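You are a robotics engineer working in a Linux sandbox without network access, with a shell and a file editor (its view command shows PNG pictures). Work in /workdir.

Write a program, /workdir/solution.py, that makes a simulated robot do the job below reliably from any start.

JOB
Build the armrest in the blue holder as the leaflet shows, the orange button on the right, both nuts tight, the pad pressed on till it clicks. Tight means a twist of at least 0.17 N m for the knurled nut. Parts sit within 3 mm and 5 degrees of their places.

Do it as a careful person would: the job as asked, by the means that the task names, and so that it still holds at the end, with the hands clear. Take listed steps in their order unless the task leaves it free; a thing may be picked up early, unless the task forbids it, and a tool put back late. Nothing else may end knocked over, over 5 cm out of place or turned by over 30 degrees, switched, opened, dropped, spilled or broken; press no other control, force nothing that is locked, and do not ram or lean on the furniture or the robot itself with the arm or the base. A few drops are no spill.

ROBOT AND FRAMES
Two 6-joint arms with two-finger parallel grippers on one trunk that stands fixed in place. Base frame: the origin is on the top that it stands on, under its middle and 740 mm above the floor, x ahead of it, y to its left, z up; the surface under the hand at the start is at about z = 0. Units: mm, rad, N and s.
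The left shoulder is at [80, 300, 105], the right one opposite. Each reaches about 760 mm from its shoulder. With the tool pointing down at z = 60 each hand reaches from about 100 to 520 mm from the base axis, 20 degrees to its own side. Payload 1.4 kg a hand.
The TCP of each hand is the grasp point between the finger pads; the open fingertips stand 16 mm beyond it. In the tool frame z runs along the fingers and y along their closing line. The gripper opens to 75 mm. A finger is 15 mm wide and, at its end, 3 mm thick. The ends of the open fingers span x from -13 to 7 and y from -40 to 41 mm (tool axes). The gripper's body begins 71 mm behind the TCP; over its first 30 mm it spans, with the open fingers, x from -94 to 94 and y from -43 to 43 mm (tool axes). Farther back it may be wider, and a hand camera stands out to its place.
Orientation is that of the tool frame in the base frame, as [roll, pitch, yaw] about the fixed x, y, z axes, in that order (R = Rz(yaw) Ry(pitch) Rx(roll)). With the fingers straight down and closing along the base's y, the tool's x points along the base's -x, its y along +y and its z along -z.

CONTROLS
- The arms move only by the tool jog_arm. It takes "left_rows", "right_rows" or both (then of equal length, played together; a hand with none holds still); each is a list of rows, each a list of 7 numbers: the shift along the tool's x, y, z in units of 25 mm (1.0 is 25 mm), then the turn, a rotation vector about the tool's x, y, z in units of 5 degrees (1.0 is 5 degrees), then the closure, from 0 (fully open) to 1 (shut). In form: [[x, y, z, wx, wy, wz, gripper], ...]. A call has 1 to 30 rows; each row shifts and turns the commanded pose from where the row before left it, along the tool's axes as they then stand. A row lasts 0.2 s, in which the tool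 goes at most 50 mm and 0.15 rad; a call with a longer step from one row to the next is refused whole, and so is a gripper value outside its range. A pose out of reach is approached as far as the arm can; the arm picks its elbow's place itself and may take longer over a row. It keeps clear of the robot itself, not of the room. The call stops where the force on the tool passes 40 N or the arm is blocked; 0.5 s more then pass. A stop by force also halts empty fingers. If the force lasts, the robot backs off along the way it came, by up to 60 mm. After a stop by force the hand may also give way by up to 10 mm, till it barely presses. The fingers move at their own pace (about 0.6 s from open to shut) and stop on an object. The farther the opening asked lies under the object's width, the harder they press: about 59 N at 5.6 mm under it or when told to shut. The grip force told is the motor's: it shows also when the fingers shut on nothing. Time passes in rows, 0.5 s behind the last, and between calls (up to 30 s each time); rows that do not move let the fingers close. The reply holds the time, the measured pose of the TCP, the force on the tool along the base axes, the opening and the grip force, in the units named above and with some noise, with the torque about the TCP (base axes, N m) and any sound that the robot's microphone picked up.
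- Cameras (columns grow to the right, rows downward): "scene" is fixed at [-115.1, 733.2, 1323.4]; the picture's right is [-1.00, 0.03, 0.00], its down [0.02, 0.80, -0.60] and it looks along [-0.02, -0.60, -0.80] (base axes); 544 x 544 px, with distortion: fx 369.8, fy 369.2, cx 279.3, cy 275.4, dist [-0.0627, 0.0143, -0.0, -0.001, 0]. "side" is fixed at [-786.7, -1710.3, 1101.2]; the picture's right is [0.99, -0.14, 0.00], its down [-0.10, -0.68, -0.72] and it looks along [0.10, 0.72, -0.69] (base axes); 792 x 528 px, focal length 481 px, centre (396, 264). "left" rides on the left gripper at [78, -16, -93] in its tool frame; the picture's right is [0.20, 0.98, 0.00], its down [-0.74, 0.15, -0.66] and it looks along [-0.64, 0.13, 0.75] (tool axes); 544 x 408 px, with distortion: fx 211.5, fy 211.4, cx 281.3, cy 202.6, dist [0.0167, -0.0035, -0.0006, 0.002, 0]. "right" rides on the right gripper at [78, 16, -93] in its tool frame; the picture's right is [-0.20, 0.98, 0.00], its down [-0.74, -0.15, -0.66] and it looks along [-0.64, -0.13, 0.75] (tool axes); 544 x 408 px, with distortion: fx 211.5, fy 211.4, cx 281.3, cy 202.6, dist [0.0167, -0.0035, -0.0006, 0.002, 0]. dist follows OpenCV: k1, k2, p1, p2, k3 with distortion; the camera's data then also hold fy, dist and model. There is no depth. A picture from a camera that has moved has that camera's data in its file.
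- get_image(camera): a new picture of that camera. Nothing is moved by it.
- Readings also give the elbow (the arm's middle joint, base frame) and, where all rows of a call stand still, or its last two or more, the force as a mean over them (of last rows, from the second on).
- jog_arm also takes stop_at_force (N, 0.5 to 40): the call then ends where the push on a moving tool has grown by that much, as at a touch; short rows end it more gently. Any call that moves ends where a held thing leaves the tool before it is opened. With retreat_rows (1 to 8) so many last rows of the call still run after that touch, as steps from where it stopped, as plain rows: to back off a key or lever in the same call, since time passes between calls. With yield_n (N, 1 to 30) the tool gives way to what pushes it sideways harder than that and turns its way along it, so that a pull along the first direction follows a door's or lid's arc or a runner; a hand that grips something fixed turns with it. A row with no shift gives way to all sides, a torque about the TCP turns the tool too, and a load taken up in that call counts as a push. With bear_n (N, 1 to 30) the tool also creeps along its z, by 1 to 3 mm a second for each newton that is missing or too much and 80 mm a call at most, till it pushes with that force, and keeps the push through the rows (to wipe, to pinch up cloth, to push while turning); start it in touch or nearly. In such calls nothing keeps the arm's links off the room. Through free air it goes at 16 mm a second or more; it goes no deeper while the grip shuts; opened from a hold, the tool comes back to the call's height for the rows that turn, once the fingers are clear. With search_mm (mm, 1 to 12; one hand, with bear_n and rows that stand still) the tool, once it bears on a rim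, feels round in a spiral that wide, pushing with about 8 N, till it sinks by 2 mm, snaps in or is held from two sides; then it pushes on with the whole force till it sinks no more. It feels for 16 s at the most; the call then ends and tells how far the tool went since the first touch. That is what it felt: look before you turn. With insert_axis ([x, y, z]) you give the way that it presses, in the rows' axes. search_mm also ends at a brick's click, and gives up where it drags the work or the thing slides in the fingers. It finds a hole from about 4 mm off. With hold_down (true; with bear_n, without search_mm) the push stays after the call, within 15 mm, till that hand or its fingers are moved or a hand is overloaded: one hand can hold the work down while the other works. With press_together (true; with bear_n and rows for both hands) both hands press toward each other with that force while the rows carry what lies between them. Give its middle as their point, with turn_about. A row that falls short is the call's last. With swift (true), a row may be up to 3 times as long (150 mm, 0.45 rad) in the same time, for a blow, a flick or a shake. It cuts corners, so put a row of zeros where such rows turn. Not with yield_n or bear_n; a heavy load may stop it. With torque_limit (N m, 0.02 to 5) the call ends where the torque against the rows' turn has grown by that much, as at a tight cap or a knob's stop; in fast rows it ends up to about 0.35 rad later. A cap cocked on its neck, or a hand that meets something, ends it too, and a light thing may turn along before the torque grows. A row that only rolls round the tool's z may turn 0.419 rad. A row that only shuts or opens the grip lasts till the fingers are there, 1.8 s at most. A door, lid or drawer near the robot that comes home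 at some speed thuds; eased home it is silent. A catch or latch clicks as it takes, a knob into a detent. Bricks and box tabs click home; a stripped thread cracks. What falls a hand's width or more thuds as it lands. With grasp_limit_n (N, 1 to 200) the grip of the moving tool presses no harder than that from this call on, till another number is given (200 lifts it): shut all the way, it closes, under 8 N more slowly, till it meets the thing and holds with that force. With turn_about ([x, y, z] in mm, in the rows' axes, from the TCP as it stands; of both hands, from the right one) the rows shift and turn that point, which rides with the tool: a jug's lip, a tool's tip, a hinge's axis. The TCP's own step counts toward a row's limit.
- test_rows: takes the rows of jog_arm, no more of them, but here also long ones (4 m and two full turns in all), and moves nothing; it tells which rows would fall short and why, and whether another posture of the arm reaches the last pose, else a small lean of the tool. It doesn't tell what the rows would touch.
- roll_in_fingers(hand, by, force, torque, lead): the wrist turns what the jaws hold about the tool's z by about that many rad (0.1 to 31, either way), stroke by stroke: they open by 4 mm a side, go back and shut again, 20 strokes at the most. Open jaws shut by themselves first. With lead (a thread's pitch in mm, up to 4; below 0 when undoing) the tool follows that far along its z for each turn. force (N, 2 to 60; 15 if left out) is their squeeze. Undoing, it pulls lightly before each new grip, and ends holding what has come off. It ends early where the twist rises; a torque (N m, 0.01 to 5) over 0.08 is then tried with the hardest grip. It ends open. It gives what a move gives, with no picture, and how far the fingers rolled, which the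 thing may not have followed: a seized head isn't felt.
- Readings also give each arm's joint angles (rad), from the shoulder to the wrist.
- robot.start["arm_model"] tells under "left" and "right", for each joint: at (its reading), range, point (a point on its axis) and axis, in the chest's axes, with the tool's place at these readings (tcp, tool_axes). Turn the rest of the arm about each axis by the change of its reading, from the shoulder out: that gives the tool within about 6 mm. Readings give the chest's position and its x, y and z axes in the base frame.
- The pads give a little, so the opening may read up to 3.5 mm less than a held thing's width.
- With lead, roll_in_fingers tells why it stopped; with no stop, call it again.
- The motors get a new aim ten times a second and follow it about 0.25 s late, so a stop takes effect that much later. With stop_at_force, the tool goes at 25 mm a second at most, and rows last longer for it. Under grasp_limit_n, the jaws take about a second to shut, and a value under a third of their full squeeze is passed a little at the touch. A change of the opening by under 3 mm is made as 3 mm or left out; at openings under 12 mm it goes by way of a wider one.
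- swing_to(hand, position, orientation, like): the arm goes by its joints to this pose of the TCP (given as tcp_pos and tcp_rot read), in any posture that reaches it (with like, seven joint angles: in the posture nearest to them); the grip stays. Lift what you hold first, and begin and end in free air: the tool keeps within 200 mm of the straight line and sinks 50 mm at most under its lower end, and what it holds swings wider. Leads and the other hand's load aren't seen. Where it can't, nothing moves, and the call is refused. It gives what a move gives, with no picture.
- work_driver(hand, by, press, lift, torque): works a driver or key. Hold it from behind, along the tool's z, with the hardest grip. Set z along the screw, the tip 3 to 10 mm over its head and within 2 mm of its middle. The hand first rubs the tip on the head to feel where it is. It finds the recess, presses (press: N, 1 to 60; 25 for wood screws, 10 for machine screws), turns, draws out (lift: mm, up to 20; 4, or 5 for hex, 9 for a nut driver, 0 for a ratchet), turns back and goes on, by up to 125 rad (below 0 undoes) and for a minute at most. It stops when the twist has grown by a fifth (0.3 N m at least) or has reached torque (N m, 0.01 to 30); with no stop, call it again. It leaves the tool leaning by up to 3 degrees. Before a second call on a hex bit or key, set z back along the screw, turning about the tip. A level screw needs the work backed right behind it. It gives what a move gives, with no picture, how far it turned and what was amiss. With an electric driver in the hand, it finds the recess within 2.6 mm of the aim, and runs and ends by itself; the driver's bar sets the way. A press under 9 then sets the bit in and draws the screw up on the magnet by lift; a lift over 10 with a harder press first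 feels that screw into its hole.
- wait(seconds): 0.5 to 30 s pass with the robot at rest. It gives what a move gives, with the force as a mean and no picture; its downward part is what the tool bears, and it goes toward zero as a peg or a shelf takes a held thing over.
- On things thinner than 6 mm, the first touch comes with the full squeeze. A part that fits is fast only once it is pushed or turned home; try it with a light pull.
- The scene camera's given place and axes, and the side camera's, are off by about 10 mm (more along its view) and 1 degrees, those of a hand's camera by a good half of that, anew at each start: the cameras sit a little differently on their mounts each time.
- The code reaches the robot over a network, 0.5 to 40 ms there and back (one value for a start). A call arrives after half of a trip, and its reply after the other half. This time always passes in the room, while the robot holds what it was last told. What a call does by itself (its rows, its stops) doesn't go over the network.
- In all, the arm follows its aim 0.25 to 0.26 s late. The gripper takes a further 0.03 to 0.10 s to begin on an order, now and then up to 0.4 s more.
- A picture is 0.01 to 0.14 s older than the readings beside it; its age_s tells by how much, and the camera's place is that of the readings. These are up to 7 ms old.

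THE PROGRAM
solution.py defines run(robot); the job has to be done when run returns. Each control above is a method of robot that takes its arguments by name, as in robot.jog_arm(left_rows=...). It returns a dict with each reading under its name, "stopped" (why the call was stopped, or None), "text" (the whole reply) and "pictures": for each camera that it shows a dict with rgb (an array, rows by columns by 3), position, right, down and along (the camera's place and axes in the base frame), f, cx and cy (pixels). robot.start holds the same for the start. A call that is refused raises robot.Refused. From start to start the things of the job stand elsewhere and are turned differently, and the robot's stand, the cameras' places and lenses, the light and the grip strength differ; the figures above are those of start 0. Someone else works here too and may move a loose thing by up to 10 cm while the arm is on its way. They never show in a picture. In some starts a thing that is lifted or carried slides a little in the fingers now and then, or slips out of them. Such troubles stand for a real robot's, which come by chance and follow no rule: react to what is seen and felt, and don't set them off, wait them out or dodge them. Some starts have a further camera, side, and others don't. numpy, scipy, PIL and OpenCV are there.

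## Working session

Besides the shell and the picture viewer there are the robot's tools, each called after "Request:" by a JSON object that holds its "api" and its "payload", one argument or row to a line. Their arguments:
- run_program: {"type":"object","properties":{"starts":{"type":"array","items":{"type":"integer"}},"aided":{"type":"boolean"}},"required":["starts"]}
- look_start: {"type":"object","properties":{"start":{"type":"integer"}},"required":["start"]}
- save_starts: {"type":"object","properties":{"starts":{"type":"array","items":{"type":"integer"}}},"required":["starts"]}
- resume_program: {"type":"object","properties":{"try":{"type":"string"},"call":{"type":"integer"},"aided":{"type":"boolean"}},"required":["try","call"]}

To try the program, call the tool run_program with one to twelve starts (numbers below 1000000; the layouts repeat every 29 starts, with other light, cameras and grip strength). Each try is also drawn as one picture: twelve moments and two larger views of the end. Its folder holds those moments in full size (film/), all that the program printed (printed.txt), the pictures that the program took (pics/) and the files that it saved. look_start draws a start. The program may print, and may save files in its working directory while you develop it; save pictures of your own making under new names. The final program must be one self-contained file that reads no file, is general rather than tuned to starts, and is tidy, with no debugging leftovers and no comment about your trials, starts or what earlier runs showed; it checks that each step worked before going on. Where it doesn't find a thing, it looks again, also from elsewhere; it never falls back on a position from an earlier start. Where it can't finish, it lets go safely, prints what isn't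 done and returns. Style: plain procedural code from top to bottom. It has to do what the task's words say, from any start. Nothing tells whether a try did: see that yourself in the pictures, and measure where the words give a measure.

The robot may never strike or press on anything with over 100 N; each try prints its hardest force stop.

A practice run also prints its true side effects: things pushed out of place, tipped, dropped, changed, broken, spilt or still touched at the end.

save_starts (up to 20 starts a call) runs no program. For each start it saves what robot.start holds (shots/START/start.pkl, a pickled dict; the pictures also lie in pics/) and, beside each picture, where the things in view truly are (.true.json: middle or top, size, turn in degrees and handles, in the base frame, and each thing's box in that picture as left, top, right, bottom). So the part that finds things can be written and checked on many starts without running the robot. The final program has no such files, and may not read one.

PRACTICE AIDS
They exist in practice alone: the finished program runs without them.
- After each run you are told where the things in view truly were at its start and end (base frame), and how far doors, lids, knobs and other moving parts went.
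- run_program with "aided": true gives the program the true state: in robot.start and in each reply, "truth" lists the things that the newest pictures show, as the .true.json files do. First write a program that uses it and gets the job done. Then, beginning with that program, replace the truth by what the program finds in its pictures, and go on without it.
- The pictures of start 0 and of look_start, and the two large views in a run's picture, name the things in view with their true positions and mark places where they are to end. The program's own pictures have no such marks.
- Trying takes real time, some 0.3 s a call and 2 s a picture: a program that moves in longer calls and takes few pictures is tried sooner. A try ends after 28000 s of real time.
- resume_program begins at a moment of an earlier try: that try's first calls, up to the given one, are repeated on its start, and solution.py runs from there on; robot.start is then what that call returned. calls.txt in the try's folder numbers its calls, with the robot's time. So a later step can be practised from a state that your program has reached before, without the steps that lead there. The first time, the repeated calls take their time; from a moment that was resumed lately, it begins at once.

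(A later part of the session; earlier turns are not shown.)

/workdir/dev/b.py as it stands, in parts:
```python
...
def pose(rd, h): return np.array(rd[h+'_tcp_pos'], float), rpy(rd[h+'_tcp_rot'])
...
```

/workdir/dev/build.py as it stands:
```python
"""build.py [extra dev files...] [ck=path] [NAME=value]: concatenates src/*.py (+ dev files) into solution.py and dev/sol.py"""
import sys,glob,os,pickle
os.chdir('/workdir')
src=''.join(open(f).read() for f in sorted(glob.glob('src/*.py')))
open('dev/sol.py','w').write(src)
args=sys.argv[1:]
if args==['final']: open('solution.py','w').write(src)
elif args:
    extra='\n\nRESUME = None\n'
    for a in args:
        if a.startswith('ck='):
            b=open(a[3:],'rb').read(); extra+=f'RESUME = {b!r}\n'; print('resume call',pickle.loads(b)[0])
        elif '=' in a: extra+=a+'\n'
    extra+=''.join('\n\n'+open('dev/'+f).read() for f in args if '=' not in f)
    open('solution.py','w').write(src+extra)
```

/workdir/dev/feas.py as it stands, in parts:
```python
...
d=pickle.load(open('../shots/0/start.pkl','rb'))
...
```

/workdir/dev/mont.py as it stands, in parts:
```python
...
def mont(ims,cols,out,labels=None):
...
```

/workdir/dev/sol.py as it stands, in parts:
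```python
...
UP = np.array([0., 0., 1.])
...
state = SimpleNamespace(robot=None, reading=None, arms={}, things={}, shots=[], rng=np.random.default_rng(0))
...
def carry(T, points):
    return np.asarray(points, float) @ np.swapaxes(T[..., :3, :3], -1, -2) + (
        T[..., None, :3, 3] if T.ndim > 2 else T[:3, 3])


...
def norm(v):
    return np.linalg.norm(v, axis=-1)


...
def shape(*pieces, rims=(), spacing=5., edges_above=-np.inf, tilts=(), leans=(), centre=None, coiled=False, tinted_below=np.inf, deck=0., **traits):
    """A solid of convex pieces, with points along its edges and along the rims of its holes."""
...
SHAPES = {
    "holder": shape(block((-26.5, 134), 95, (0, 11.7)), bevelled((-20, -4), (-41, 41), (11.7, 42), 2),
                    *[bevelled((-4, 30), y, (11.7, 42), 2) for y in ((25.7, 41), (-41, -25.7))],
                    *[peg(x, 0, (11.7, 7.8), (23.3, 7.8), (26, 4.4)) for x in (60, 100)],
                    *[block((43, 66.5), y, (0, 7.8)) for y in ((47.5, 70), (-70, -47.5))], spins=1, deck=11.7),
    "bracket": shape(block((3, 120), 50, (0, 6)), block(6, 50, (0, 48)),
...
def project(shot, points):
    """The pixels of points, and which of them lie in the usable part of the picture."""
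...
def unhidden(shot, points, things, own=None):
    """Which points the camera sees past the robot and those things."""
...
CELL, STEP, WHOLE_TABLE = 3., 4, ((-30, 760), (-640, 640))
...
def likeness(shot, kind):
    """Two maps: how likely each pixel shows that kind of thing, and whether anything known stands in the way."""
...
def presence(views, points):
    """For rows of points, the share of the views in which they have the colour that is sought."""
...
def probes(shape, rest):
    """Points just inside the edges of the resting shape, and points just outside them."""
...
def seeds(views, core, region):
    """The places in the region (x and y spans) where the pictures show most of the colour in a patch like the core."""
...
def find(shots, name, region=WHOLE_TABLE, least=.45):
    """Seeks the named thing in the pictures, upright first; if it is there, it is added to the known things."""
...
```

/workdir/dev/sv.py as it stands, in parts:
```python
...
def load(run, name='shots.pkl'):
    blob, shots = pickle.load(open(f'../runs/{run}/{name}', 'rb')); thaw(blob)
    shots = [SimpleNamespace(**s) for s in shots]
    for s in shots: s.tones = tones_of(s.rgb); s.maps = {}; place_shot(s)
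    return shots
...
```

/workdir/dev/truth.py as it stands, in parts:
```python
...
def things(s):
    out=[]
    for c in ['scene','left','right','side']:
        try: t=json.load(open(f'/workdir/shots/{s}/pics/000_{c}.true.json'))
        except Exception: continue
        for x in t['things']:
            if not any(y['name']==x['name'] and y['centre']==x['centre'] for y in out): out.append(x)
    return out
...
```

```bash
cd /workdir; cat src/h_z_look.py src/i_handle.py src/j_nuts.py
```

```text
# ---------------------------------------------------------------- looking

def virtual_shot(hand, q):
    """The picture, without its pixels, that the hand's camera would take from there."""
    arm = state.arms[hand]
    stance = SimpleNamespace(hand=hand, motors=motor_angles(hand, q), way=np.zeros(6), opening=arm.opening, burden=arm.burden,
                             drift=np.zeros(6))
    return place_shot(SimpleNamespace(hand=hand, stances={hand: stance, OTHER[hand]: stance_of(OTHER[hand])},
                                      lens=arm.lens, dist=arm.dist, size=arm.size))


def viewpoints(hand, targets, distances, count=3000):
    """Random joint angles, clear of everything, from which the camera faces one of the targets; and its way to it."""
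    arm, draw, target = state.arms[hand], state.rng.uniform, state.rng.choice(targets, count)
    R = pointing(np.arctan2(*(target - FOOT[hand]).T[1::-1]) + draw(-1.6, 1.6, count), draw(-10, 105, count) * DEG,
                 draw(-1.9, 1.9, count))
    sight = unit(np.c_[draw(-.4, .4, count), draw(-.65, -.3, count), np.ones(count)]) @ arm.mount[:3, :3].T
    offset = arm.mount[:3, 3] + sight * draw(*distances, (count, 1))
    q = solve_joints(hand, frame(target - (R @ offset[..., None])[..., 0], R))
    able = np.flatnonzero(joint_margin(hand, q) > .05)[:count // 12]
    able = able[travel_room(hand, q[able]) > 20] if len(able) else able
    return q[able], (R[able] @ (offset - arm.mount[:3, 3])[able, :, None])[..., 0]


def look_over(hand, points, distances, count, subject=None):
    """Takes pictures from those viewpoints which together pin the points down best."""
    park(OTHER[hand])
    q = viewpoints(hand, points, distances, count * count * 1000 + 2000)[0][:150 + 50 * count]
    blockers = [thing for thing in state.things.values() if thing is not subject]
    gains = np.zeros((len(q), len(points), 3, 3), np.float32)
    for i, shot in enumerate(virtual_shot(hand, joints) for joints in q):
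        rays = shot.pose[:3, 3] - points
        weights = unhidden(shot, points, blockers) * unit(rays)[:, 2].clip(0) * (distances[1] / norm(rays)) ** 2
        gains[i] = (np.eye(3) - unit(rays)[:, None] * unit(rays)[..., None]) * weights[:, None, None]
    known, chosen, shots = np.eye(3) * .3, [], []
    for _ in range(min(count, len(q))):
        worth = np.log(np.linalg.det(known + gains)).sum(1)
        worth[chosen] = -np.inf
        chosen.append(worth.argmax())
        known = known + gains[chosen[-1]]
    while chosen:
        nearest = chosen.pop(abs(q[chosen] - state.arms[hand].q).max(1).argmin())
        try:
            travel(hand, q[nearest])
        except Trouble:
            continue
        shots.append(take(hand))
    return shots


# ---------------------------------------------------------------- surveying the table

def spots_in(region, step):
    return np.array([(x, y, 10.) for x in np.arange(region[0][0] + step, region[0][1] - step, step)
                     for y in np.arange(region[1][0] + step, region[1][1] - step / 2, step)])


def calibrate(shots, ties, reaches=(10, 8, 6, 4, 3, 2, 2)):
    """Fits the arms' errors and the places of the things found so far to all the pictures."""
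    things = [thing for thing in state.things.values() if thing.name not in ("leaflet", "wall")]
    fit(shots, things, [np.multiply(thing.spread, (10, 10, 1.5, 1.5, 1.5, 2)) for thing in things], reaches, ties=ties)
    if "leaflet" in state.things:
        settle(shots, state.things["leaflet"])


def take_stock(shots):
    """Calibrates the arms and finds whatever is still missing, the large things first."""
    ties = common_features(shots)
    if "holder" not in state.things:
        fit(shots, [], [], (30, 30, 20, 20, 14, 10, 7, 5, 3, 2, 2), ties=ties)
    if "leaflet" not in state.things:
        find_leaflet(shots, ties)
    for names, least in ((("holder", "pad"), .3), (("column", "cover", "board", "stand", "bracket"), .33), (KINDS, .45)):
        for name in names:
            if name not in state.things and name != "leaflet":
                find(shots, name, least=least)
        calibrate(shots, ties)
        if "holder" in state.things and "leaflet" in state.things:
            along = turn(2, heading(state.things["holder"].pose))
            state.things["wall"] = new_thing("wall", frame(state.things["leaflet"].pose[:3, 3] + along @ (110, 0, 0), along))


def survey():
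    """Looks over the table from above, then from closer by, until all things are found."""
    spots, shots = spots_in(WHOLE_TABLE, 50), []
    for hand in HANDS:
        play(hand, rows_for(hand, [state.arms[hand].motors - (0, .4, 0, 0, 0, 0)]))
    for distances, count in (((250, 520), 13), ((200, 400), 8), ((150, 330), 10), ((150, 330), 10)):
        for hand in HANDS:
            shots += look_over(hand, spots[spots[:, 1] * MIRROR[hand] < 200], distances, count)
        take_stock(shots)
        if all(name in state.things for name in KINDS):
            break
    else:
        raise Trouble("not found: " + ", ".join(name for name in KINDS if name not in state.things))
    holder = state.things["holder"]
    for hand in HANDS:
        shots += look_over(hand, carry(holder.pose, holder.shape.outline), (120, 240), 4, holder)
    calibrate(shots, common_features(shots), (6, 4, 3, 2, 2))
    note(state.reading)
    return shots


# ---------------------------------------------------------------- watching

IN_HAND, ON_SEAT = (2.5, 1.5, 2.5, 2.5, 4, 2.5), (2, 2, 1, .8, .8, 1)
SLIP, LOOSE_ARM = (6, .3, 6, .5, 6, .5), (1.3, .35)


def take_post(hand, thing, base, joint, tool_poses):
    """Puts this hand where its camera sees the joint from the side, clear of the other hand at those poses."""
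    worker = state.arms[OTHER[hand]]
    centres, radii = arm_balls(worker.hand, solve_joints(worker.hand, np.array(tool_poses)), FULL_OPENING)
    swept = np.column_stack([centres[:, 1::2].reshape(-1, 3), np.tile(radii[1::2], len(centres))])
    outline = carry(np.array(tool_poses) @ thing.pose, thing.shape.outline).reshape(-1, 3)
    swept = np.vstack([swept[np.isfinite(swept[:, 0])], np.c_[outline, np.full(len(outline), 12)]])
    own_sight = unit(joint - (worker.pose @ worker.mount)[:3, 3])
    for distances in ((130, 200), (190, 300), (280, 420)):
        q, sights = viewpoints(hand, joint[None], distances)
        clear = room_between(*arm_balls(hand, q, state.arms[hand].opening), swept) > 20 if len(q) else []
        q, sights = q[clear], sights[clear]
        sideways = norm(np.cross(unit(sights), own_sight)) + 2 * abs(np.cross(unit(sights), own_sight)[:, 2])
        worth = sideways * norm(sights[:, :2]) / norm(sights) ** 2
        ranked = []
        for i in np.argsort(-worth)[:14]:
            shot = virtual_shot(hand, q[i])
            seen = [part.shape.length[visible_edges(shot, part)[0]].sum() / part.shape.length.sum() for part in (thing, base)]
            ranked.append((worth[i] * np.prod(seen), i))
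        for merit, i in sorted(ranked, reverse=True)[:3]:
            try:
                if merit > 0:
                    return travel(hand, q[i])
            except Trouble:
                continue
    return None


# ---------------------------------------------------------------- picking up and setting down

GRIP_TOLERANCE = np.array([1.5, 1.5, 1.2, .03, .03, .03])


def pick_up(thing, move):
    """Grips the thing as planned and lifts it."""
    hand, arm = move.hand, state.arms[move.hand]
    park(OTHER[hand])
    hold = spun(thing.shape, np.eye(4))[move.spin] @ move.hold
    arm.closure = 1 - opening_for(move.width) / FULL_OPENING
    travel(hand, solve_joints(hand, backed(thing.pose @ hold)))
    for stand_off in (12, 0):
        shot = take(hand)
        fit([shot], [thing], [ON_TABLE])
        print("  pick", thing.name, np.array(support([shot], thing)), thing.pose[:3, 3])
        steer(hand, backed(thing.pose @ hold, stand_off), GRIP_TOLERANCE * (1 + stand_off / 6))
    width = set_fingers(hand, 0)
    print("  width", width, gap(arm.pose, thing.pose @ hold))
    if not move.width - 4.5 < width < move.width + 2:
        raise Trouble(f"the {thing.name} is not between the fingers")
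    held = inverse(arm.pose) @ thing.pose
    thing.pose = shifted(inverse(hold), (held @ hold)[:3, 3] * (1, 0, 1))
    thing.hand, arm.load = hand, thing
    arm.burden = thing.shape.mass * np.r_[carry(thing.pose, thing.shape.centre), 1]
    arm.lag[-1], arm.lag_doubt[-1], arm.lag_doubt[:, -1], arm.lag_doubt[-1, -1] = 1, 0, 0, LAG_SPREAD[-1] ** 2
    glide(hand, np.r_[0, 0, 36, 0, 0, 0.])
    before = thing.pose
    print("  in hand", recover([take(hand)], thing, IN_HAND, SLIP), gap(before, thing.pose) / (1, 1, 1, DEG, DEG, DEG), arm.lag[-2:])


def let_go(hand, width):
    """Opens the fingers round the held thing and draws them back."""
    arm = state.arms[hand]
    thing, arm.load, arm.burden = arm.load, None, np.zeros(4)
    drive(hand, arm.motors[None])
    thing.pose, thing.hand = arm.pose @ thing.pose, None
    set_fingers(hand, opening_for(width))
    glide(hand, gap(arm.pose, backed(arm.pose)), step=14)


def aim_for(hand, goal, rise):
    """Of the like poses of the held thing at the goal, the one that suits the arm best."""
    arm = state.arms[hand]
    goals = spun(arm.load.shape, goal)
    tools = goals @ inverse(arm.load.pose)
    costs = awkwardness(hand, np.array([tools, backed(tools), shifted(tools, UP * rise)]), arm.opening + 8, standing())
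    if np.isfinite(costs.min()):
        return goals[costs.argmin()]
    return goals[joint_margin(hand, solve_joints(hand, np.array([tools, shifted(tools, UP * rise)]))).min(0).argmax()]


def set_on_table(hand, spot, width):
    """Lowers the held thing until the table bears it and lets go."""
    arm = state.arms[hand]
    thing, spot = arm.load, aim_for(hand, spot, 30)
    travel(hand, solve_joints(hand, shifted(spot, UP * 30) @ inverse(thing.pose)))
    recover([take(hand)], thing, IN_HAND, SLIP)
    steer(hand, shifted(spot, UP * 5) @ inverse(thing.pose), GRIP_TOLERANCE * 1.5)
    glide(hand, gap(arm.pose, shifted(spot, UP * -3) @ inverse(thing.pose)), step=4, free=False)
    print("  on table", gap(arm.pose @ thing.pose, spot))
    let_go(hand, width)
    thing.pose = shifted(spot, (thing.pose - spot)[:3, 3] * (1, 1, 0))


def bring_over(hand, base, seat, entry, stop):
    """Takes the held thing to just above the base and posts the other hand to watch."""
    thing = state.arms[hand].load
    tools = [shifted(base.pose @ seat, UP * height) @ inverse(thing.pose) for height in (entry + 12, stop, 0)]
    travel(hand, solve_joints(hand, max((shifted(tools[0], UP * more) for more in (20, 10, 0)),
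                                        key=lambda T: joint_margin(hand, solve_joints(hand, T)) > .05)))
    steer(hand, tools[0], GRIP_TOLERANCE * 3)
    take_post(OTHER[hand], thing, base, (base.pose @ seat)[:3, 3] + UP * entry, tools + [backed(tools[1])])
    measure(hand, base, seat, (8, 5, 3, 2, 2))


def measure(hand, base, seat, reaches=(5, 3, 2, 2)):
    """Looks with both cameras; returns the nudge that would seat the held thing, and where that thing is."""
    thing, shots = state.arms[hand].load, [take(h) for h in HANDS]
    if not thing.shape.coiled and support([shots[HANDS.index(hand)]], thing)[0] < .6:
        recover(shots, thing, IN_HAND, SLIP)
    fit(shots, [thing, base], [np.multiply(IN_HAND, .5), ON_SEAT], drift=LOOSE_ARM, reaches=reaches)
    now = pose_in(shots[0], thing)
    error = gap(now, base.pose @ seat)
    print("  guide", thing.name, (error / (1, 1, 1, DEG, DEG, DEG)).round(1), [[float(round(support([s], t)[0], 2)) for s in shots] for t in (thing, base)], state.robot.n)
    return error, now[:3, 3]


def enter(hand, base, seat, entry, play_mm, depth):
    """Lines the held thing up above the point where it meets the base, and lowers it by depth beyond that point."""
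    shape = state.arms[hand].load.shape
    tolerance = np.array([play_mm, play_mm, 2.5, .02, .02, .1 if shape.spins == ROUND else play_mm / shape.reach])
    for attempt in range(12):
        error, point = measure(hand, base, seat)
        ready = -error[2] < entry + 7 and (abs(error / tolerance)[[0, 1, 3, 4, 5]] < 1 + attempt / 8).all()
        error[2] += entry - depth if ready else entry + 3.5
        if trim(hand, error, point, tolerance, free=not ready and error[2] < 2.5):
            break
        if ready:
            return
    raise Trouble(f"the {state.arms[hand].load.name} cannot be lined up")


def guide_on(hand, base, seat, entry, play_mm, stop=0.):
    """Guides the held thing onto the base; the two meet at entry mm above the seat, and it goes down to stop."""
    thing = state.arms[hand].load
    seat = inverse(base.pose) @ aim_for(hand, base.pose @ seat, entry + 12)
    bring_over(hand, base, seat, entry, stop)
    for _ in range(4):
        enter(hand, base, seat, entry, play_mm, min(7, entry - stop + 1))
        lowest, eased = np.inf, False
        for _ in range(10):
            error, point = measure(hand, base, seat)
            height = -error[2]
            if height > entry - 2.5 or norm(error[:2]) > 2 + play_mm + (entry - height) / 30:
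                break
            if height < stop + 1.2 or stop + 4 > height > lowest - .5:
                return height
            askew = norm(error[3:5]) > .025 and not eased
            down = 0 if askew else min(height - stop + 3, 8 + (entry - height) * .6)
            lowest, eased = min(lowest, height), askew
            if glide(hand, np.r_[error[:2], -down, error[3:]], point, step=5, free=False):
                raise Trouble(f"the {thing.name} was stopped on its way down")
        glide(hand, np.r_[UP * (entry + 4 - height), 0, 0, 0], free=False)
    raise Trouble(f"the {thing.name} does not go onto the {base.name}")


def fetch(thing, goal, rise):
    """Picks the thing up in a grip that suits the goal, putting it down in between if need be."""
    for _ in range(5):
        move = plan_move(thing, goal, rise)
        print("move", thing.name, move.hand, round(move.cost, 1), move.width, None if move.goal is None else move.goal[:3, 3], move.hold[2, :3])
        pick_up(thing, move)
        if move.goal is None:
            return move
        set_on_table(move.hand, move.goal, move.width)
    raise Trouble(f"no grip on the {thing.name} suits its seat")


# ---------------------------------------------------------------- tightening a nut

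PITCH, THREAD_LENGTH, NUT_OPENING = 1., 6., 34.
FIRM_TWIST = .27


def plan_strokes(nut, place):
    """The hand and the hold, and the headings between which it can turn the nut farthest in one stroke."""
    headings, best = -np.arange(72) * 5 * DEG, SimpleNamespace(sweep=30 * DEG, hand=None)
    for hand, lean in itertools.product(HANDS, (38, 45, 52, 60)):
        R = pointing(0, lean * DEG)
        hold = frame(9 * UP - R @ (-1, 0, 11.5), R)
        tools = frame(place + UP * (THREAD_LENGTH + 1), turn(2, headings)) @ hold
        paths = np.array([tools, shifted(tools, -THREAD_LENGTH * UP), backed(tools, 25)])
        able = np.isfinite(awkwardness(hand, paths, NUT_OPENING, standing(nut)))
        runs = np.argmin([np.roll(able, -i) for i in range(60)], 0)
        sweep = (runs.max() - 1) * 5 * DEG
        if sweep > best.sweep + 3 * DEG:
            best = SimpleNamespace(hand=hand, hold=hold, first=headings[runs.argmax()], sweep=sweep)
    if best.hand is None:
        raise Trouble("no hand can turn the nut")
    return best


def stroke(plan, centre, first, last, sink=0.):
    """Turns the hand about the nut between two shares of its sweep; returns the twist that the motors feel."""
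    shares = np.linspace(first, last, int(abs(last - first) * plan.sweep / .12) + 2)[1:]
    places = centre - sink * UP * np.linspace(0, 1, len(shares) + 1)[1:, None]
    q = solve_joints(plan.hand, frame(places, turn(2, plan.first - shares * plan.sweep)) @ plan.hold)
    if joint_margin(plan.hand, q).min() < 0 or drive(plan.hand, motor_angles(plan.hand, q), free=last < first):
        raise Trouble("the hand was stopped while turning the nut")
    return state.reading[plan.hand + "_ft_torque"][2]


def tighten(nut, place):
    """Runs the nut down its stud stroke by stroke until it resists firmly."""
    plan = plan_strokes(nut, place)
    hand, arm = plan.hand, state.arms[plan.hand]
    start = frame(R=turn(2, plan.first)) @ plan.hold
    park(OTHER[hand])
    arm.closure = 1 - NUT_OPENING / FULL_OPENING
    travel(hand, solve_joints(hand, backed(shifted(start, nut.pose[:3, 3]), 25)))
    fit([take(hand)], [nut], [(1.5, 1.5, .7, .5, .5, .1)])
    centre, turns, twists, near_end = nut.pose[:3, 3], 0., [], False
    for _ in range(int(10 * 2 * np.pi / plan.sweep)):
        steer(hand, shifted(start, centre), GRIP_TOLERANCE * 1.2)
        if not 18.5 < set_fingers(hand, 0) < 24:
            raise Trouble("the nut is not between the fingers")
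        sink = PITCH * plan.sweep / (2 * np.pi) * (turns < THREAD_LENGTH / PITCH)
        shares = np.linspace(0, 1, 8 if near_end else 2)
        firm = False
        for first, last in zip(shares, shares[1:]):
            twists.append(stroke(plan, centre, first, last, sink + (turns < .7)))
            extra = twists[-1] - np.median(twists[:8])
            firm = near_end and extra > FIRM_TWIST
            if firm:
                break
        across = arm.pose[:3, 1] * (1, 1, 0)
        centre = centre - sink * UP + .5 * across * ((carry(arm.pose @ inverse(plan.hold), np.zeros(3)) - centre) @ across)
        turns += last * plan.sweep / (2 * np.pi)
        near_end = extra > .09 or turns > THREAD_LENGTH / PITCH + .3
        print("  stroke", round(turns, 2), twists[-1], arm.opening, centre, state.robot.n)
        set_fingers(hand, NUT_OPENING)
        if firm:
            break
        stroke(plan, centre, 1, 0)
    glide(hand, gap(arm.pose, backed(arm.pose, 25)), step=14)
    nut.pose = frame(centre)
    if not firm:
        raise Trouble("the nut does not get tight")
```

```bash
cd /workdir; for f in lib spy x_survey x_phys x_nut3 x_pad sv t; do echo "#### $f"; cat dev/$f.py; done
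```

```text
#### lib
import pickle, time
LOG = []
ERR0 = {'left': np.r_[np.array([1.67, .39, -.05, -2.55, .54, -.88]) * DEG, USUAL_ERRORS[6:18], -4.37, -.46, -6.56, np.array([.07, -.15, .22]) * DEG, -3.42, -.78, 2.03, -.06 * DEG, -.78 * DEG, 0],
        'right': np.r_[np.array([-2.04, .04, .25, 2.27, -2.17, -.28]) * DEG, USUAL_ERRORS[6:18], -3.95, -2.48, 2.3, np.array([-.2, -.41, -.03]) * DEG, 1.92, -1.98, -2.8, -.12 * DEG, -.59 * DEG, 0]}
TRUE0 = inverse(frame((.3, -1.63, 0), turn(2, 1.406 * DEG)))
NAMES = {'arm bracket': 'bracket', 'guide sleeve': 'sleeve', 'arm column': 'column', 'height button': 'button', 'button spring': 'spring', 'head cover': 'cover',
         'knurled nut': 'nut', 'arm pad': 'pad', 'column stand': 'stand', 'fittings board': 'board', 'leaflet': 'leaflet'}
np.set_printoptions(precision=2, suppress=True, linewidth=170)
def truth_things(truth):
    out = {}
    if isinstance(truth, dict): truth = truth['things']
    for t in truth:
        k = NAMES[t['name']]; sh = SHAPES[k]
        R = turn(2, (t['yaw'] + (90 if k == 'bracket' else 0)) * DEG)
        name = k if k != 'nut' or 'nut' not in out else 'nut2'
        out[name] = SimpleNamespace(name=name, shape=sh, pose=frame(np.array(t['centre']) - R @ sh.middle, R), hand=None)
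    return out
def dump(): pickle.dump(LOG, open('log.pkl', 'wb'))
def load_shots(L):
    """shots from a log of pictures with readings"""
    out = []; rb = state.robot
    for x in L:
        if x['kind'] != 'pic': continue
        note(x['rd'])
        for h in HANDS: state.arms[h].way = x['way'][h]
        state.robot = SimpleNamespace(get_image=lambda camera: {'pictures': {camera: x['pic']}})
        out.append(take(x['c'])); out[-1].what = x.get('what')
    state.robot = rb
    return out
def draw(shot, things, s=2, others=None, crop=None):
    im = cv2.resize((255 * (shot.rgb[:FREE_ROWS + 10, :, ::-1] / 255.) ** .8).astype(np.uint8), None, fx=s, fy=s, interpolation=cv2.INTER_CUBIC)
    for t in things:
        idx, o = visible_edges(shot, t)
        if not len(idx): continue
        m = match_edges(shot, t, idx, 2)
        for p, off, bel in zip(m.pixels, m.offset, m.belief):
            col = (0, 255, 0) if abs(off) < .7 and bel > .4 else (255, 120, 0) if bel <= .4 else (0, 0, 255)
            cv2.circle(im, tuple(((p + .5) * s * 16 - 8).round().astype(int)), 14, col, -1, cv2.LINE_AA, 4)
    if crop is not None:
        c = (project(shot, crop[0][None])[0][0] + .5) * s
        im = cv2.getRectSubPix(im, (int(crop[1] * s), int(crop[2] * s)), tuple(c.round()))
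    return im[::-1, ::-1].copy()

def report(name, found):
    txt = ''
    for x in found[:3]:
        txt += f" | {carry(x.pose, x.shape.middle).round().astype(int)} y{heading(x.pose)/DEG:.0f} t{np.arccos(min(x.pose[2,2],1))/DEG:.0f}{'L' * (x.spread is LOOSE)} c{x.colour:.2f} s{x.support:.2f} m{x.merit:.2f}"
    print(f'  {name:10s} {time.process_time():.0f}', txt)
#### spy
import base64, zlib, traceback
class Spy:
    """counts and logs the calls"""
    def __init__(s, robot, n=0): s.r, s.n, s.start, s.Refused = robot, n, robot.start, robot.Refused
    def __getattr__(s, name):
        def call(**kw):
            try: r = getattr(s.r, name)(**kw)
            except s.r.Refused as e:
                print('REFUSED', name, e); raise
            s.n += 1
            if name != 'get_image':
                if r.get('stopped'): print('   STOP', s.n, r['stopped'])
                if 'out of reach' in r['text']: print('   SHORT', s.n, r['text'][r['text'].find('out of reach'):].split('\n')[0])
                i = r['text'].find('heard:')
                if i >= 0: print('   SOUND', s.n, r['text'][i:i + 100].split('\n')[0])
            LOG.append(dict(n=s.n, name=name, kw=kw, r={k: v for k, v in r.items() if k != 'pictures'}))
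            return r
        return call
def freeze():
    things = {k: {**vars(t), 'shape': [n for n, s in SHAPES.items() if s is t.shape][0]} for k, t in state.things.items()}
    arms = {h: {**vars(a), 'load': a.load and a.load.name, 'stance': None} for h, a in state.arms.items()}
    extra = {k: v for k, v in vars(state).items() if k not in ('robot', 'things', 'arms', 'shots', 'reading')}
    return pickle.dumps((getattr(state.robot, 'n', 0), things, arms, extra))
def thaw(blob):
    n, things, arms, extra = pickle.loads(blob)
    state.things = {k: SimpleNamespace(**{**t, 'shape': SHAPES[t['shape']]}) for k, t in things.items()}
    state.arms = {h: SimpleNamespace(**{**a, 'load': a['load'] and state.things[a['load']]}) for h, a in arms.items()}
    vars(state).update(extra)
    return n
def checkpoint(name):
    open(f'ck_{name}.pkl', 'wb').write(freeze()); print('== checkpoint', name, 'call', state.robot.n, 't', state.reading['t'], 'cpu', round(time.process_time()))
_take, _fit = take, fit
def take(hand):
    s = _take(hand); s.n = getattr(state.robot, 'n', 0); return s
FITS = []
def fit(shots, things, spreads, *a, **kw):
    if a: kw["reaches"] = a[0]
    rec = None
    if len(shots) <= 2 and kw.get('drift') != (.01, .01):
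        rec = dict(state=freeze(), shots=pickle.dumps([{k: v for k, v in vars(s).items() if k not in ('rgb', 'tones', 'colours', 'maps')} for s in shots]), things=[getattr(t, 'name', '') for t in things], spreads=spreads, kw={k: v for k, v in kw.items() if k != 'others'}, n=getattr(shots[-1], 'n', 0))
    out = _fit(shots, things, spreads, **kw)
    if rec: rec['after'] = [t.pose for t in things]; rec['drift'] = {h: s.drift for h, s in shots[-1].stances.items()}; FITS.append(rec)
    return out
LAGS = []
_learn = learn_lag
def learn_lag(hand, command, ways, moved):
    a = state.arms[hand]; LAGS.append(dict(hand=hand, command=command, ways=ways, moved=moved, motors=a.motors, burden=a.burden, load=a.load and a.load.name, lag=a.lag, n=state.robot.n))
    _learn(hand, command, ways, moved)
def dump(): pickle.dump((LOG, FITS), open('log.pkl', 'wb')); pickle.dump(LAGS, open('lags.pkl', 'wb'))
#### x_survey
def save_shots(shots, name='shots.pkl'):
    pickle.dump((freeze(), [{k: v for k, v in vars(s).items() if k not in ('tones', 'maps')} for s in shots]), open(name, 'wb'))
def report(name, found): pass
ALL = []
_take2 = take
def take(hand):
    ALL.append(_take2(hand)); return ALL[-1]
def summary(shots):
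    print(' '.join(f"{n[:3]} {support(shots, x)[0]:.2f}" + ('L' if x.spread is LOOSE else '') + (f' t{np.arccos(x.pose[2,2])/DEG:.0f}' if x.pose[2, 2] < .99 else '') + ';' for n, x in state.things.items() if n != 'wall'))
def run(robot):
    connect(Spy(robot))
    try:
        summary(survey())
        checkpoint('survey')
    except Exception: traceback.print_exc(file=__import__('sys').stdout)
    finally: save_shots(ALL)
#### x_phys
Z90 = turn(2, -np.pi / 2)
STEPS = [('bracket', 'holder', frame((0, 0, 11.7)), 31, 1.3, 0), ('sleeve', 'bracket', frame((0, 0, 48), Z90), 117, 1., 28),
         ('column', 'bracket', frame((0, 0, 88), Z90), 77, 1., 41), ('button', 'column', frame((47, 0, 79)), 22, 1.5, 3),
         ('spring', 'button', frame((0, 0, 30)), 7.2, 1., 1), ('cover', 'column', frame((0, 0, 99)), 36, .9, 0)]
def run(robot):
    state.robot = Spy(robot)
    if RESUME:
        state.robot.n = thaw(RESUME); note(robot.start)
    else:
        connect(state.robot)
        for h in HANDS: state.arms[h].errors = np.array(ERR0[h])
        note(robot.start)
        state.things = truth_things(robot.start['truth'])
        for t in state.things.values(): t.pose = TRUE0 @ t.pose
        state.things['holder'] = SimpleNamespace(name='holder', shape=SHAPES['holder'], pose=frame((276.75, -3.56, 0), turn(2, -1.3 * DEG)), hand=None)
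        state.things['leaflet'].pose[0, 3] += 10
        for h in HANDS: play(h, rows_for(h, [state.arms[h].motors - (0, .35, 0, 0, 0, 0)]))
        state.step = 0
    try:
        while state.step < UNTIL:
            name, base, seat, entry, tol, stop = STEPS[state.step]
            thing, base = state.things[name], state.things[base]
            if not thing.hand:
                state.move = fetch(thing, shifted(base.pose @ seat, UP * stop), entry + 12 - stop)
                checkpoint(name + '_held')
            move = state.move
            guide_on(move.hand, base, seat, entry, tol, stop)
            let_go(move.hand, move.width)
            p = spun(thing.shape, base.pose @ seat); thing.pose = p[(p[:, :3, 0] @ thing.pose[:3, 0]).argmax()]
            shots = [take(h) for h in HANDS]; before = thing.pose
            fit(shots, [thing, base], [(2, 2, 5, 1, 1, 1), ON_SEAT])
            print('  seated', name, gap(base.pose @ seat, thing.pose), np.array(support(shots, thing)), state.arms[move.hand].lag * 1e3)
            state.step += 1
            checkpoint(name)
    except Exception: traceback.print_exc(file=__import__('sys').stdout)
    finally: dump()
#### x_nut3
def run(robot):
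    state.robot = Spy(robot)
    state.robot.n = thaw(RESUME); note(robot.start)
    try:
        col = state.things['column']; cover = state.things['cover']; pad = state.things['pad']
        if STAGE < 1:
            set_fingers('right', 40); glide('right', gap(state.arms['right'].pose, backed(state.arms['right'].pose, 25)))
            shots = [take(h) for h in HANDS]
            cover.pose = col.pose @ frame((0, 0, 98)); state.things['nut2'].pose = col.pose @ frame((75, 0, 124))
            fit(shots, [cover, col], [ON_SEAT, ON_SEAT])
            nut = state.things['nut']; seat = frame((-75, 0, 124))
            move = fetch(nut, shifted(col.pose @ seat, UP * 6), 17)
            guide_on(move.hand, col, seat, 11, .7, 6)
            let_go(move.hand, move.width)
            shots = [take(h) for h in HANDS]
            nut.pose = col.pose @ shifted(seat, UP * 6)
            fit(shots, [nut, col], [(2, 2, 2, 1, 1, 1), ON_SEAT])
            print('  seated', gap(col.pose @ seat, nut.pose), np.array(support(shots, nut)))
            checkpoint('nut_loose')
        if STAGE < 2:
            tighten(state.things['nut'], carry(cover.pose, (-75, 0, 26)))
            checkpoint('nuts')
        seat = frame((0, 0, 10))
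        move = state.move = fetch(pad, cover.pose @ seat, 39)
        checkpoint('pad_held')
        seat = inverse(cover.pose) @ aim_for(move.hand, cover.pose @ seat, 39)
        bring_over(move.hand, cover, seat, 27, 0)
        checkpoint('pad_over')
        enter(move.hand, cover, seat, 27, 1., 5)
        for k in range(7):
            error, point = measure(move.hand, cover, seat)
            print(state.reading[move.hand + '_ft_force'])
            glide(move.hand, np.r_[error[:2], -4.5, error[3:]], point, step=5, free=False)
        checkpoint('pad_down')
        let_go(move.hand, move.width)
        shots = [take(h) for h in HANDS]
        fit(shots, [pad, cover], [(2, 2, 5, 1, 1, 1), ON_SEAT])
        print('  seated', gap(cover.pose @ seat, pad.pose), np.array(support(shots, pad)))
        checkpoint('pad_loose')
    except Exception: traceback.print_exc(file=__import__('sys').stdout)
    finally: dump()
#### x_pad
def run(robot):
    state.robot = Spy(robot)
    state.robot.n = thaw(RESUME); note(robot.start)
    try:
        cover = state.things['cover']; pad = state.things['pad']; hand = 'right'; arm = state.arms[hand]
        top = carry(pad.pose, (0, 0, 31))
        R = pointing(np.arctan2(*(top - FOOT[hand])[1::-1]), 32 * DEG)
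        T = frame(top - R @ (5, 0, 15.6), R)
        set_fingers(hand, 8)
        travel(hand, solve_joints(hand, shifted(T, UP * 12)))
        steer(hand, shifted(T, UP * 3), GRIP_TOLERANCE)
        m = motor_angles(hand, solve_joints(hand, np.array([shifted(T, UP * z) for z in (0, -2)])))
        drive(hand, m, free=False); last = 0
        for f in (6, 12, 17, 22, 27, 32):
            st = drive(hand, np.repeat(m[-1:], 3, 0), free=False, push=np.linspace(last, f, 4)[1:]); last = f
            shots = [take('left')]
            fit(shots, [pad, cover], [(1, 1, 3, 1, 1, 1), ON_SEAT])
            print(f, st, gap(T, arm.pose) / (1, 1, 1, DEG, DEG, DEG), state.reading['right_ft_force'], gap(cover.pose, pad.pose)[:3], cover.pose[:3, 3], state.reading['text'].split('\n')[-2:])
            if st: break
        drive(hand, np.repeat(m[-1:], 4, 0), free=False, push=np.linspace(last, 0, 5)[1:])
        glide(hand, np.r_[0, 0, 20, 0, 0, 0.])
        shots = [take(h) for h in HANDS]
        fit(shots, [pad, cover], [(2, 2, 5, 1, 1, 1), ON_SEAT])
        print('  seated', gap(cover.pose, pad.pose), np.array(support(shots, pad)))
    except Exception: traceback.print_exc(file=__import__('sys').stdout)
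    finally: dump()
#### sv
import sys, glob, os
exec(open('sol.py').read()); exec(open('lib.py').read()); exec(open('spy.py').read())
from mont import mont
def load(run, name='shots.pkl'):
    blob, shots = pickle.load(open(f'../runs/{run}/{name}', 'rb')); thaw(blob)
    shots = [SimpleNamespace(**s) for s in shots]
    for s in shots: s.tones = tones_of(s.rgb); s.maps = {}; place_shot(s)
    return shots
if __name__ == '__main__':
    shots = load(sys.argv[1])
    mont([s.rgb[:300, :, ::-1][::-1, ::-1] for s in shots[int(sys.argv[2])::2]][:12], 3, '../view/a.png', list(range(int(sys.argv[2]), 26, 2)))
def aligned(run):
    if os.path.exists(f'../runs/{run}/aligned.pkl'): return load(run, 'aligned.pkl')
    shots = load(run); ties = common_features(shots)
    fit(shots, [], [], reaches=(30, 30, 20, 20, 14, 10, 7, 5, 3, 2, 2), ties=ties)
    pickle.dump((freeze(), [{k: v for k, v in vars(s).items() if k not in ('tones', 'maps')} for s in shots]), open(f'../runs/{run}/aligned.pkl', 'wb'))
    return shots
#### t
from sv import *
from truth import things as true_things
if os.environ.get('Q'): report=lambda *a:None; import sv; sv.report=report
for run in sys.argv[1:]:
    shots=load(run); S=int(run.split('start')[1]); T=[t for s in (S%29,S%29+29) if s<40 for t in true_things(s)]
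    t0=time.time(); take_stock(shots); txt=f'{run} {time.time()-t0:.0f}s '
    pairs=[(carry(x.pose,x.shape.middle),min([t['centre'] for t in T if NAMES[t['name']]==n],key=lambda c:norm(c-carry(x.pose,x.shape.middle)))) for n,x in state.things.items() if n in('pad','cover','bracket','sleeve','column','board','stand') and any(NAMES[t['name']]==n for t in T)]
    A,B=np.array(pairs).transpose(1,0,2); M=cv2.estimateAffinePartial2D(A[:,:2].copy(),B[:,:2].copy(),ransacReprojThreshold=8)[0]; txt+=f'scale {norm(M[0,:2]):.4f} '
    for n in KINDS:
        if n not in state.things: txt+=f' MISSING {n};'; continue
        x=state.things[n]; m=carry(x.pose,x.shape.middle); m=np.r_[M@np.r_[m[:2],1],m[2]]
        d=min([norm(m-t['centre']) for t in T if NAMES[t['name']]==KINDS[n]],default=-1)
        txt+=f" {n[:3]} {support(shots,x)[0]:.2f}"+(f" d{d:.0f}" if d>2.5 else '')+(' LOOSE' if x.spread is LOOSE else '')+(f' t{np.arccos(x.pose[2,2])/DEG:.0f}' if x.pose[2,2]<.99 else '')+';'
    print(txt,flush=True)
    pickle.dump((freeze(), [{k: v for k, v in vars(s).items() if k not in ('tones', 'maps')} for s in shots]), open(f'../runs/{run}/found.pkl', 'wb'))
```

```bash
cd /workdir; cat dev/truth.py dev/feas.py dev/mont.py dev/show.py; python - <<'E'
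import json,glob
f=glob.glob('shots/12/pics/*scene*.true.json')[0]; d=json.load(open(f)); print(d.keys() if isinstance(d,dict) else len(d))
for t in (d['things'] if isinstance(d,dict) else d): print({k:v for k,v in t.items() if k!='box'})
E
ls runs | tail -30; df -h /workdir | tail -1; free -m
```

```text
import json,glob,sys
def things(s):
    out=[]
    for c in ['scene','left','right','side']:
        try: t=json.load(open(f'/workdir/shots/{s}/pics/000_{c}.true.json'))
        except Exception: continue
        for x in t['things']:
            if not any(y['name']==x['name'] and y['centre']==x['centre'] for y in out): out.append(x)
    return out
if __name__=='__main__':
    for s in range(int(sys.argv[1]),int(sys.argv[2])):
        print(s)
        for x in things(s): print('   ',x['name'],x['centre'],x['size'],x['yaw'],x['tilt'],{k:v for k,v in x.items() if k not in('name','centre','size','yaw','tilt','box','foot_top_z')})
from sol import *
exec(open('lib.py').read())
from truth import things
d=pickle.load(open('../shots/0/start.pkl','rb'))
connect(SimpleNamespace(start=d))
def mk(name,pose): return SimpleNamespace(name=name,shape=SHAPES[name.rstrip('2')],pose=pose,hand=None)
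HOLD={0:(277,-4)}
def layout(s):
    T=things(s)
    if s+29<40: T=T+[t for t in things(s+29) if not any(t['centre']==u['centre'] for u in T)]
    th=truth_things(T)
    return th,T
import sys
for s in map(int,sys.argv[1:]):
    th,T=layout(s)
    state.things=th
    # a free place for the holder
    for xy in [HOLD.get(s,(300,0))]+[(290,y) for y in (-60,60,-120,120,170)]:
        H=frame((*xy,0))
        if room_to(list(th.values()),carry(H,SHAPES['holder'].outline)+(0,0,3),0).min()>2.9: break
    th['holder']=mk('holder',H)
    B=H@frame((0,0,11.7)); Z=turn(2,-np.pi/2); C=B@frame((0,0,88),Z)
    seats=dict(bracket=(B,45),sleeve=(B@frame((0,0,78),Z),102),column=(C,92),button=(C@frame((47,0,82)),35),spring=(C@frame((47,0,109)),22),cover=(C@frame((0,0,99)),50),
      nut=(C@frame((75,0,133)),17),nut2=(C@frame((-75,0,133)),17),pad=(C@frame((0,0,115)),40))
    out=[]
    for n,(G,rise) in seats.items():
        if n not in th: continue
        t0=time.time(); txt=n+':'
        for k in range(3):
            try: m=plan_move(th[n],G,rise)
            except Trouble: txt+='NONE'; break
            txt+=f"{m.hand[0]}{m.cost:.1f}"
            if m.goal is None:
                txt+=f" w{m.width:.0f} l{np.degrees(np.arccos(-m.hold[2,2])):.0f}{'v' if m.hold[2,0]<0 else '^'}"; break
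            th[n].pose=m.goal; txt+='>'
        out.append(txt+f" {time.time()-t0:.0f}s")
        th[n].pose=G
    print(s,xy,' | '.join(out))
import sys,cv2,numpy as np
def mont(ims,cols,out,labels=None):
    h=max(i.shape[0] for i in ims); w=max(i.shape[1] for i in ims)
    rows=(len(ims)+cols-1)//cols
    M=np.zeros((rows*h,cols*w,3),np.uint8)
    for k,i in enumerate(ims):
        if i.ndim==2: i=cv2.cvtColor(i,cv2.COLOR_GRAY2BGR)
        r,c=divmod(k,cols); M[r*h:r*h+i.shape[0],c*w:c*w+i.shape[1]]=i
        if labels: cv2.putText(M,str(labels[k]),(c*w+3,r*h+14),0,0.5,(0,255,255),1)
    cv2.imwrite(out,M)
if __name__=='__main__':
    out=sys.argv[1]; cols=int(sys.argv[2]); sc=float(sys.argv[3])
    ims=[cv2.resize(cv2.imread(f),None,fx=sc,fy=sc,interpolation=cv2.INTER_CUBIC if sc>1 else cv2.INTER_AREA) for f in sys.argv[4:]]
    mont(ims,cols,out,[f.split('/')[-1][:-4] for f in sys.argv[4:]])
from sv import *
shots=load(sys.argv[1],sys.argv[2]); name=sys.argv[3]
ths=list(state.things.values()) if name=='all' else [state.things[name]]
sh=sorted(shots,key=lambda s:-sum(support([s],t)[1] for t in ths))[:6]
mont([draw(s,ths,s=1.5) for s in sh],2,'../view/a.png',[[id(x) for x in shots].index(id(s)) for s in sh])
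dict_keys(['time_s', 'things'])
{'name': 'arm bracket', 'centre': [511.0, -4.0, 83.0], 'size': [50.0, 123.0, 165.0], 'yaw': 123.0, 'tilt': 0, 'foot_top_z': [0.0, 165.0]}
{'name': 'guide sleeve', 'centre': [209.0, 59.0, 20.0], 'size': [54.0, 24.0, 40.0], 'yaw': 72.0, 'tilt': 0, 'foot_top_z': [0.0, 40.0]}
{'name': 'arm column', 'centre': [294.0, 125.0, 18.0], 'size': [176.0, 40.0, 135.0], 'yaw': 116.0, 'tilt': 86, 'foot_top_z': [-6.0, 42.0]}
{'name': 'height button', 'centre': [361.0, -196.0, 19.0], 'size': [28.0, 28.0, 37.0], 'yaw': -9.0, 'tilt': 0, 'foot_top_z': [0.0, 37.0]}
{'name': 'head cover', 'centre': [343.0, -348.0, 13.0], 'size': [183.0, 47.0, 26.0], 'yaw': -84.0, 'tilt': 0, 'foot_top_z': [0.0, 26.0]}
{'name': 'knurled nut', 'centre': [145.0, -315.0, 6.0], 'size': [23.0, 23.0, 11.0], 'yaw': 173.0, 'tilt': 0, 'foot_top_z': [0.0, 11.0]}
{'name': 'arm pad', 'centre': [447.0, -247.0, 16.0], 'size': [215.0, 58.0, 31.0], 'yaw': 96.0, 'tilt': 0, 'foot_top_z': [0.0, 31.0]}
{'name': 'fittings board', 'centre': [256.0, -280.0, 6.0], 'size': [210.0, 50.0, 12.0], 'yaw': -90.0, 'tilt': 0, 'foot_top_z': [0.0, 12.0]}
{'name': 'column stand', 'centre': [425.0, 134.0, 16.0], 'size': [120.0, 70.0, 32.0], 'yaw': -70.0, 'tilt': 0, 'foot_top_z': [0.0, 32.0]}
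{'name': 'leaflet', 'centre': [616.0, -311.0, 133.0], 'size': [420.0, 193.0, 265.0], 'yaw': -93.0, 'tilt': 0, 'foot_top_z': [0.0, 265.0]}
016_start0
017_start0
018_start0
019_start0
020_start0
021_start0
022_start0
023_start0
024_start0
025_start0
026_start0
027_start0
028_start0
028_start13
028_start17
028_start24
028_start26
028_start4
029_start59
029_start60
029_start61
029_start63
029_start64
029_start65
029_start66
029_start67
029_start68
029_start69
029_start70
029_start72
/dev/vda        252G  3.0G   79G   4% /
               total        used        free      shared  buff/cache   available
Mem:            3984         336        3676          13         191        3648
Swap:              0           0           0
```

```bash
cd /workdir; python dev/build.py; cd dev; cat > t4.py <<'E'
from sv import *
from truth import things as true_things
shots=load('029_start67'); print(len(shots), list(state.things))
b=state.things['board']
T=true_things(9)+true_things(38); print([ (t['centre'],t['tilt']) for t in T if 'spring' in t['name'] or 'board' in t['name']], carry(b.pose,b.shape.middle))
sp=[t for t in T if 'spring' in t['name']][0]; bo=[t for t in T if 'board' in t['name']][0]
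p=np.array(sp['centre'])-bo['centre']+carry(b.pose,b.shape.middle); p[2]=14
ims=[]
for i,s in enumerate(shots):
    px,ok=project(s,p[None])
    if ok[0] and unhidden(s,p[None],list(state.things.values()))[0]:
        ims.append((norm(s.pose[:3,3]-p),i,cv2.resize(cv2.getRectSubPix(s.rgb,(60,60),tuple(px[0])),None,fx=3,fy=3,interpolation=cv2.INTER_CUBIC)[::-1,::-1,::-1]))
ims.sort(key=lambda x:x[0]); ims=ims[::max(1,len(ims)//18)][:18]
mont([i[2] for i in ims],6,'../view/a.png',[f'{i[1]} d{i[0]:.0f}' for i in ims])
E
python t4.py
```

```text
82 ['leaflet', 'holder', 'pad', 'wall', 'column', 'cover', 'board', 'stand', 'bracket', 'button', 'sleeve', 'first nut', 'second nut']
[([124.0, -82.0, 6.0], 0), ([124.0, -82.0, 6.0], 0)] [120.38 -85.52   3.99]Traceback (most recent call last):
  File "/workdir/dev/t4.py", line 6, in <module>
    sp=[t for t in T if 'spring' in t['name']][0]; bo=[t for t in T if 'board' in t['name']][0]
       ~~~~~~~~~~~~~~~~~~~~~~~~~~~~~~~~~~~~~~~^^^
IndexError: list index out of range
```

View /workdir/view/a.png

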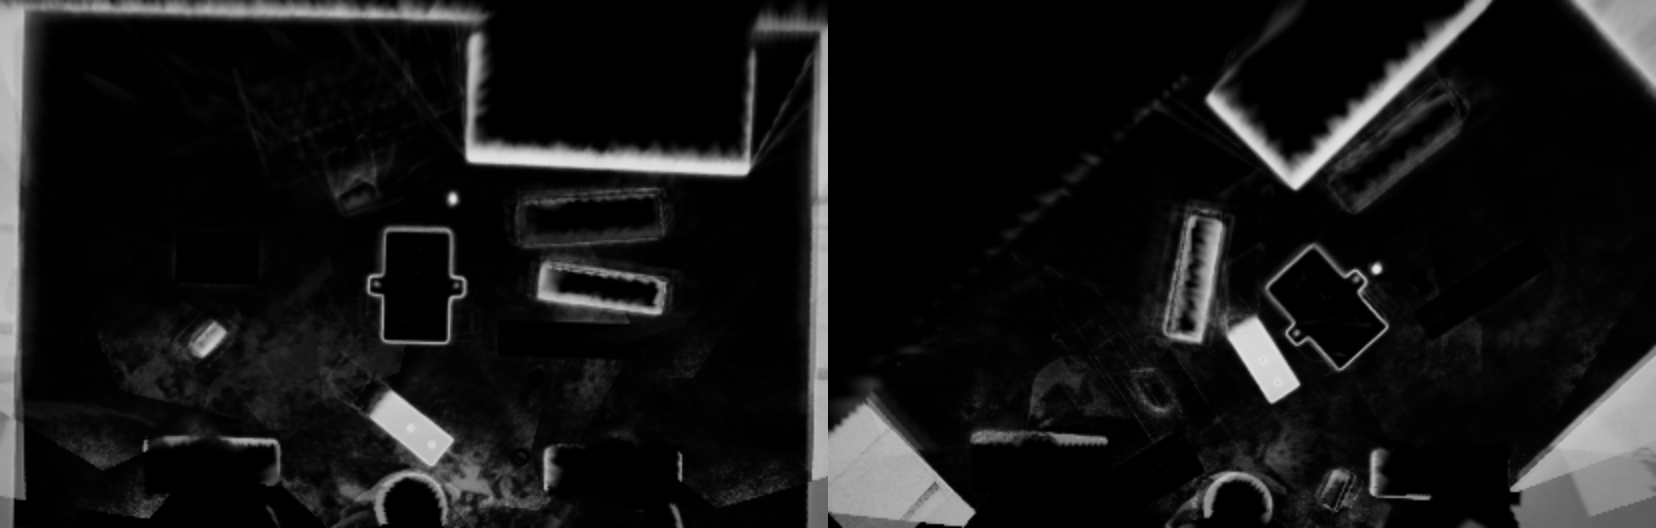

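```bash
cd /workdir/dev; cat > t4.py <<'E'
from sv import *
shots=load('029_start67')
b=state.things['board']; p=carry(b.pose,b.shape.middle)
ims=[]
for i,s in enumerate(shots):
    px,ok=project(s,p[None])
    if ok[0] and unhidden(s,p[None]+5*UP,list(state.things.values()))[0]:
        ims.append((norm(s.pose[:3,3]-p),i,cv2.resize(cv2.getRectSubPix(s.rgb,(180,130),tuple(px[0])),None,fx=2,fy=2,interpolation=cv2.INTER_CUBIC)[::-1,::-1,::-1]))
ims.sort(key=lambda x:x[0]); print(len(ims)); ims=ims[::max(1,len(ims)//9)][:9]
mont([i[2] for i in ims],3,'../view/a.png',[f'{i[1]} d{i[0]:.0f}' for i in ims])
E
python t4.py
```

```text
29
```

View /workdir/view/a.png

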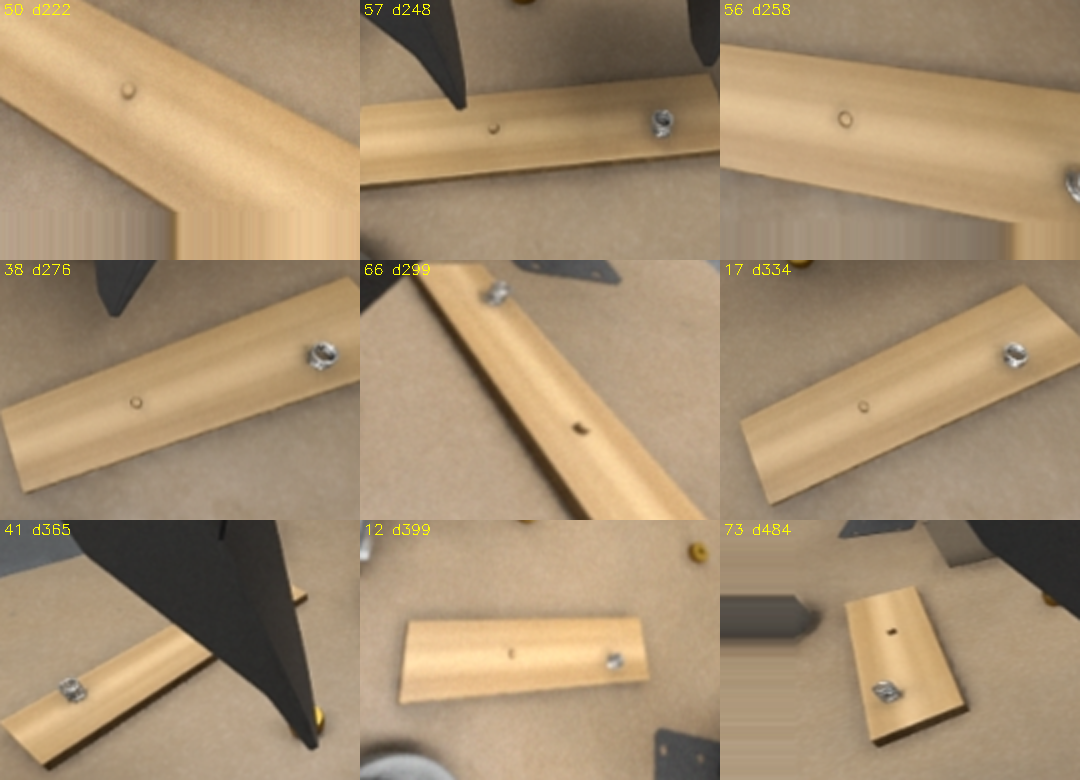

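```bash
cd /workdir/dev; cat > t4.py <<'E'
from sv import *
shots=load('029_start67')[:26]
b=state.things['board']
views=[(s,likeness(s,'spring')) for s in shots]
sh=SHAPES['spring']; inner,outer=probes(sh,sh.rests[0]); print(carry(sh.rests[0],inner)[:,2].round())
print(seeds(views,carry(sh.rests[0],inner),WHOLE_TABLE))
print(carry(b.pose,[(80,0,14),(-80,0,14)]))
for z in (5,9,14):
  grid=np.stack(np.meshgrid(np.arange(60,200,2.),np.arange(-200,30,2.),z,indexing='ij'),-1)[:,:,0]
  f=presence(views,grid); i=np.unravel_index(f.argmax(),f.shape); print(z,f.max(),grid[i])
P=np.array([(143,-10,14.)])
find(shots,'spring')
E
python t4.py
```

```text
[11.  3.  9.  1.  4.  9.  9.  7.  4. 11.  5.  4.  8.  5.  6.  7.  9. 11.  7.  8.  7.  2.  8.  8.  4. 11.  8.  6.  5.  3.  4.  4.  1.  6.  5.  1.  2.  8.  1.  6.  3.  3.
  8.  6.  4.  4.  4.  3.  9.  2.]
[[126. 191.   0.]
 [153. 197.   0.]
 [129. 113.   0.]
 [123. 146.   0.]
 [126. 134.   0.]
 [165. 185.   0.]]
[[ 101.46   -7.79   13.99]
 [ 139.4  -163.23   13.99]]
5 0.6932387329455794 [ 126. -154.    5.]
9 0.8308515185174625 [ 126. -152.    9.]
14 0.8700417302807789 [ 126. -156.   14.]
  spring     11  | [121 183   6] y-97 t0 c0.40 s0.37 m0.15 | [158 193   5] y-68 t90 c0.40 s0.42 m0.14 | [122 182   6] y12 t0 c0.38 s0.34 m0.13
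```

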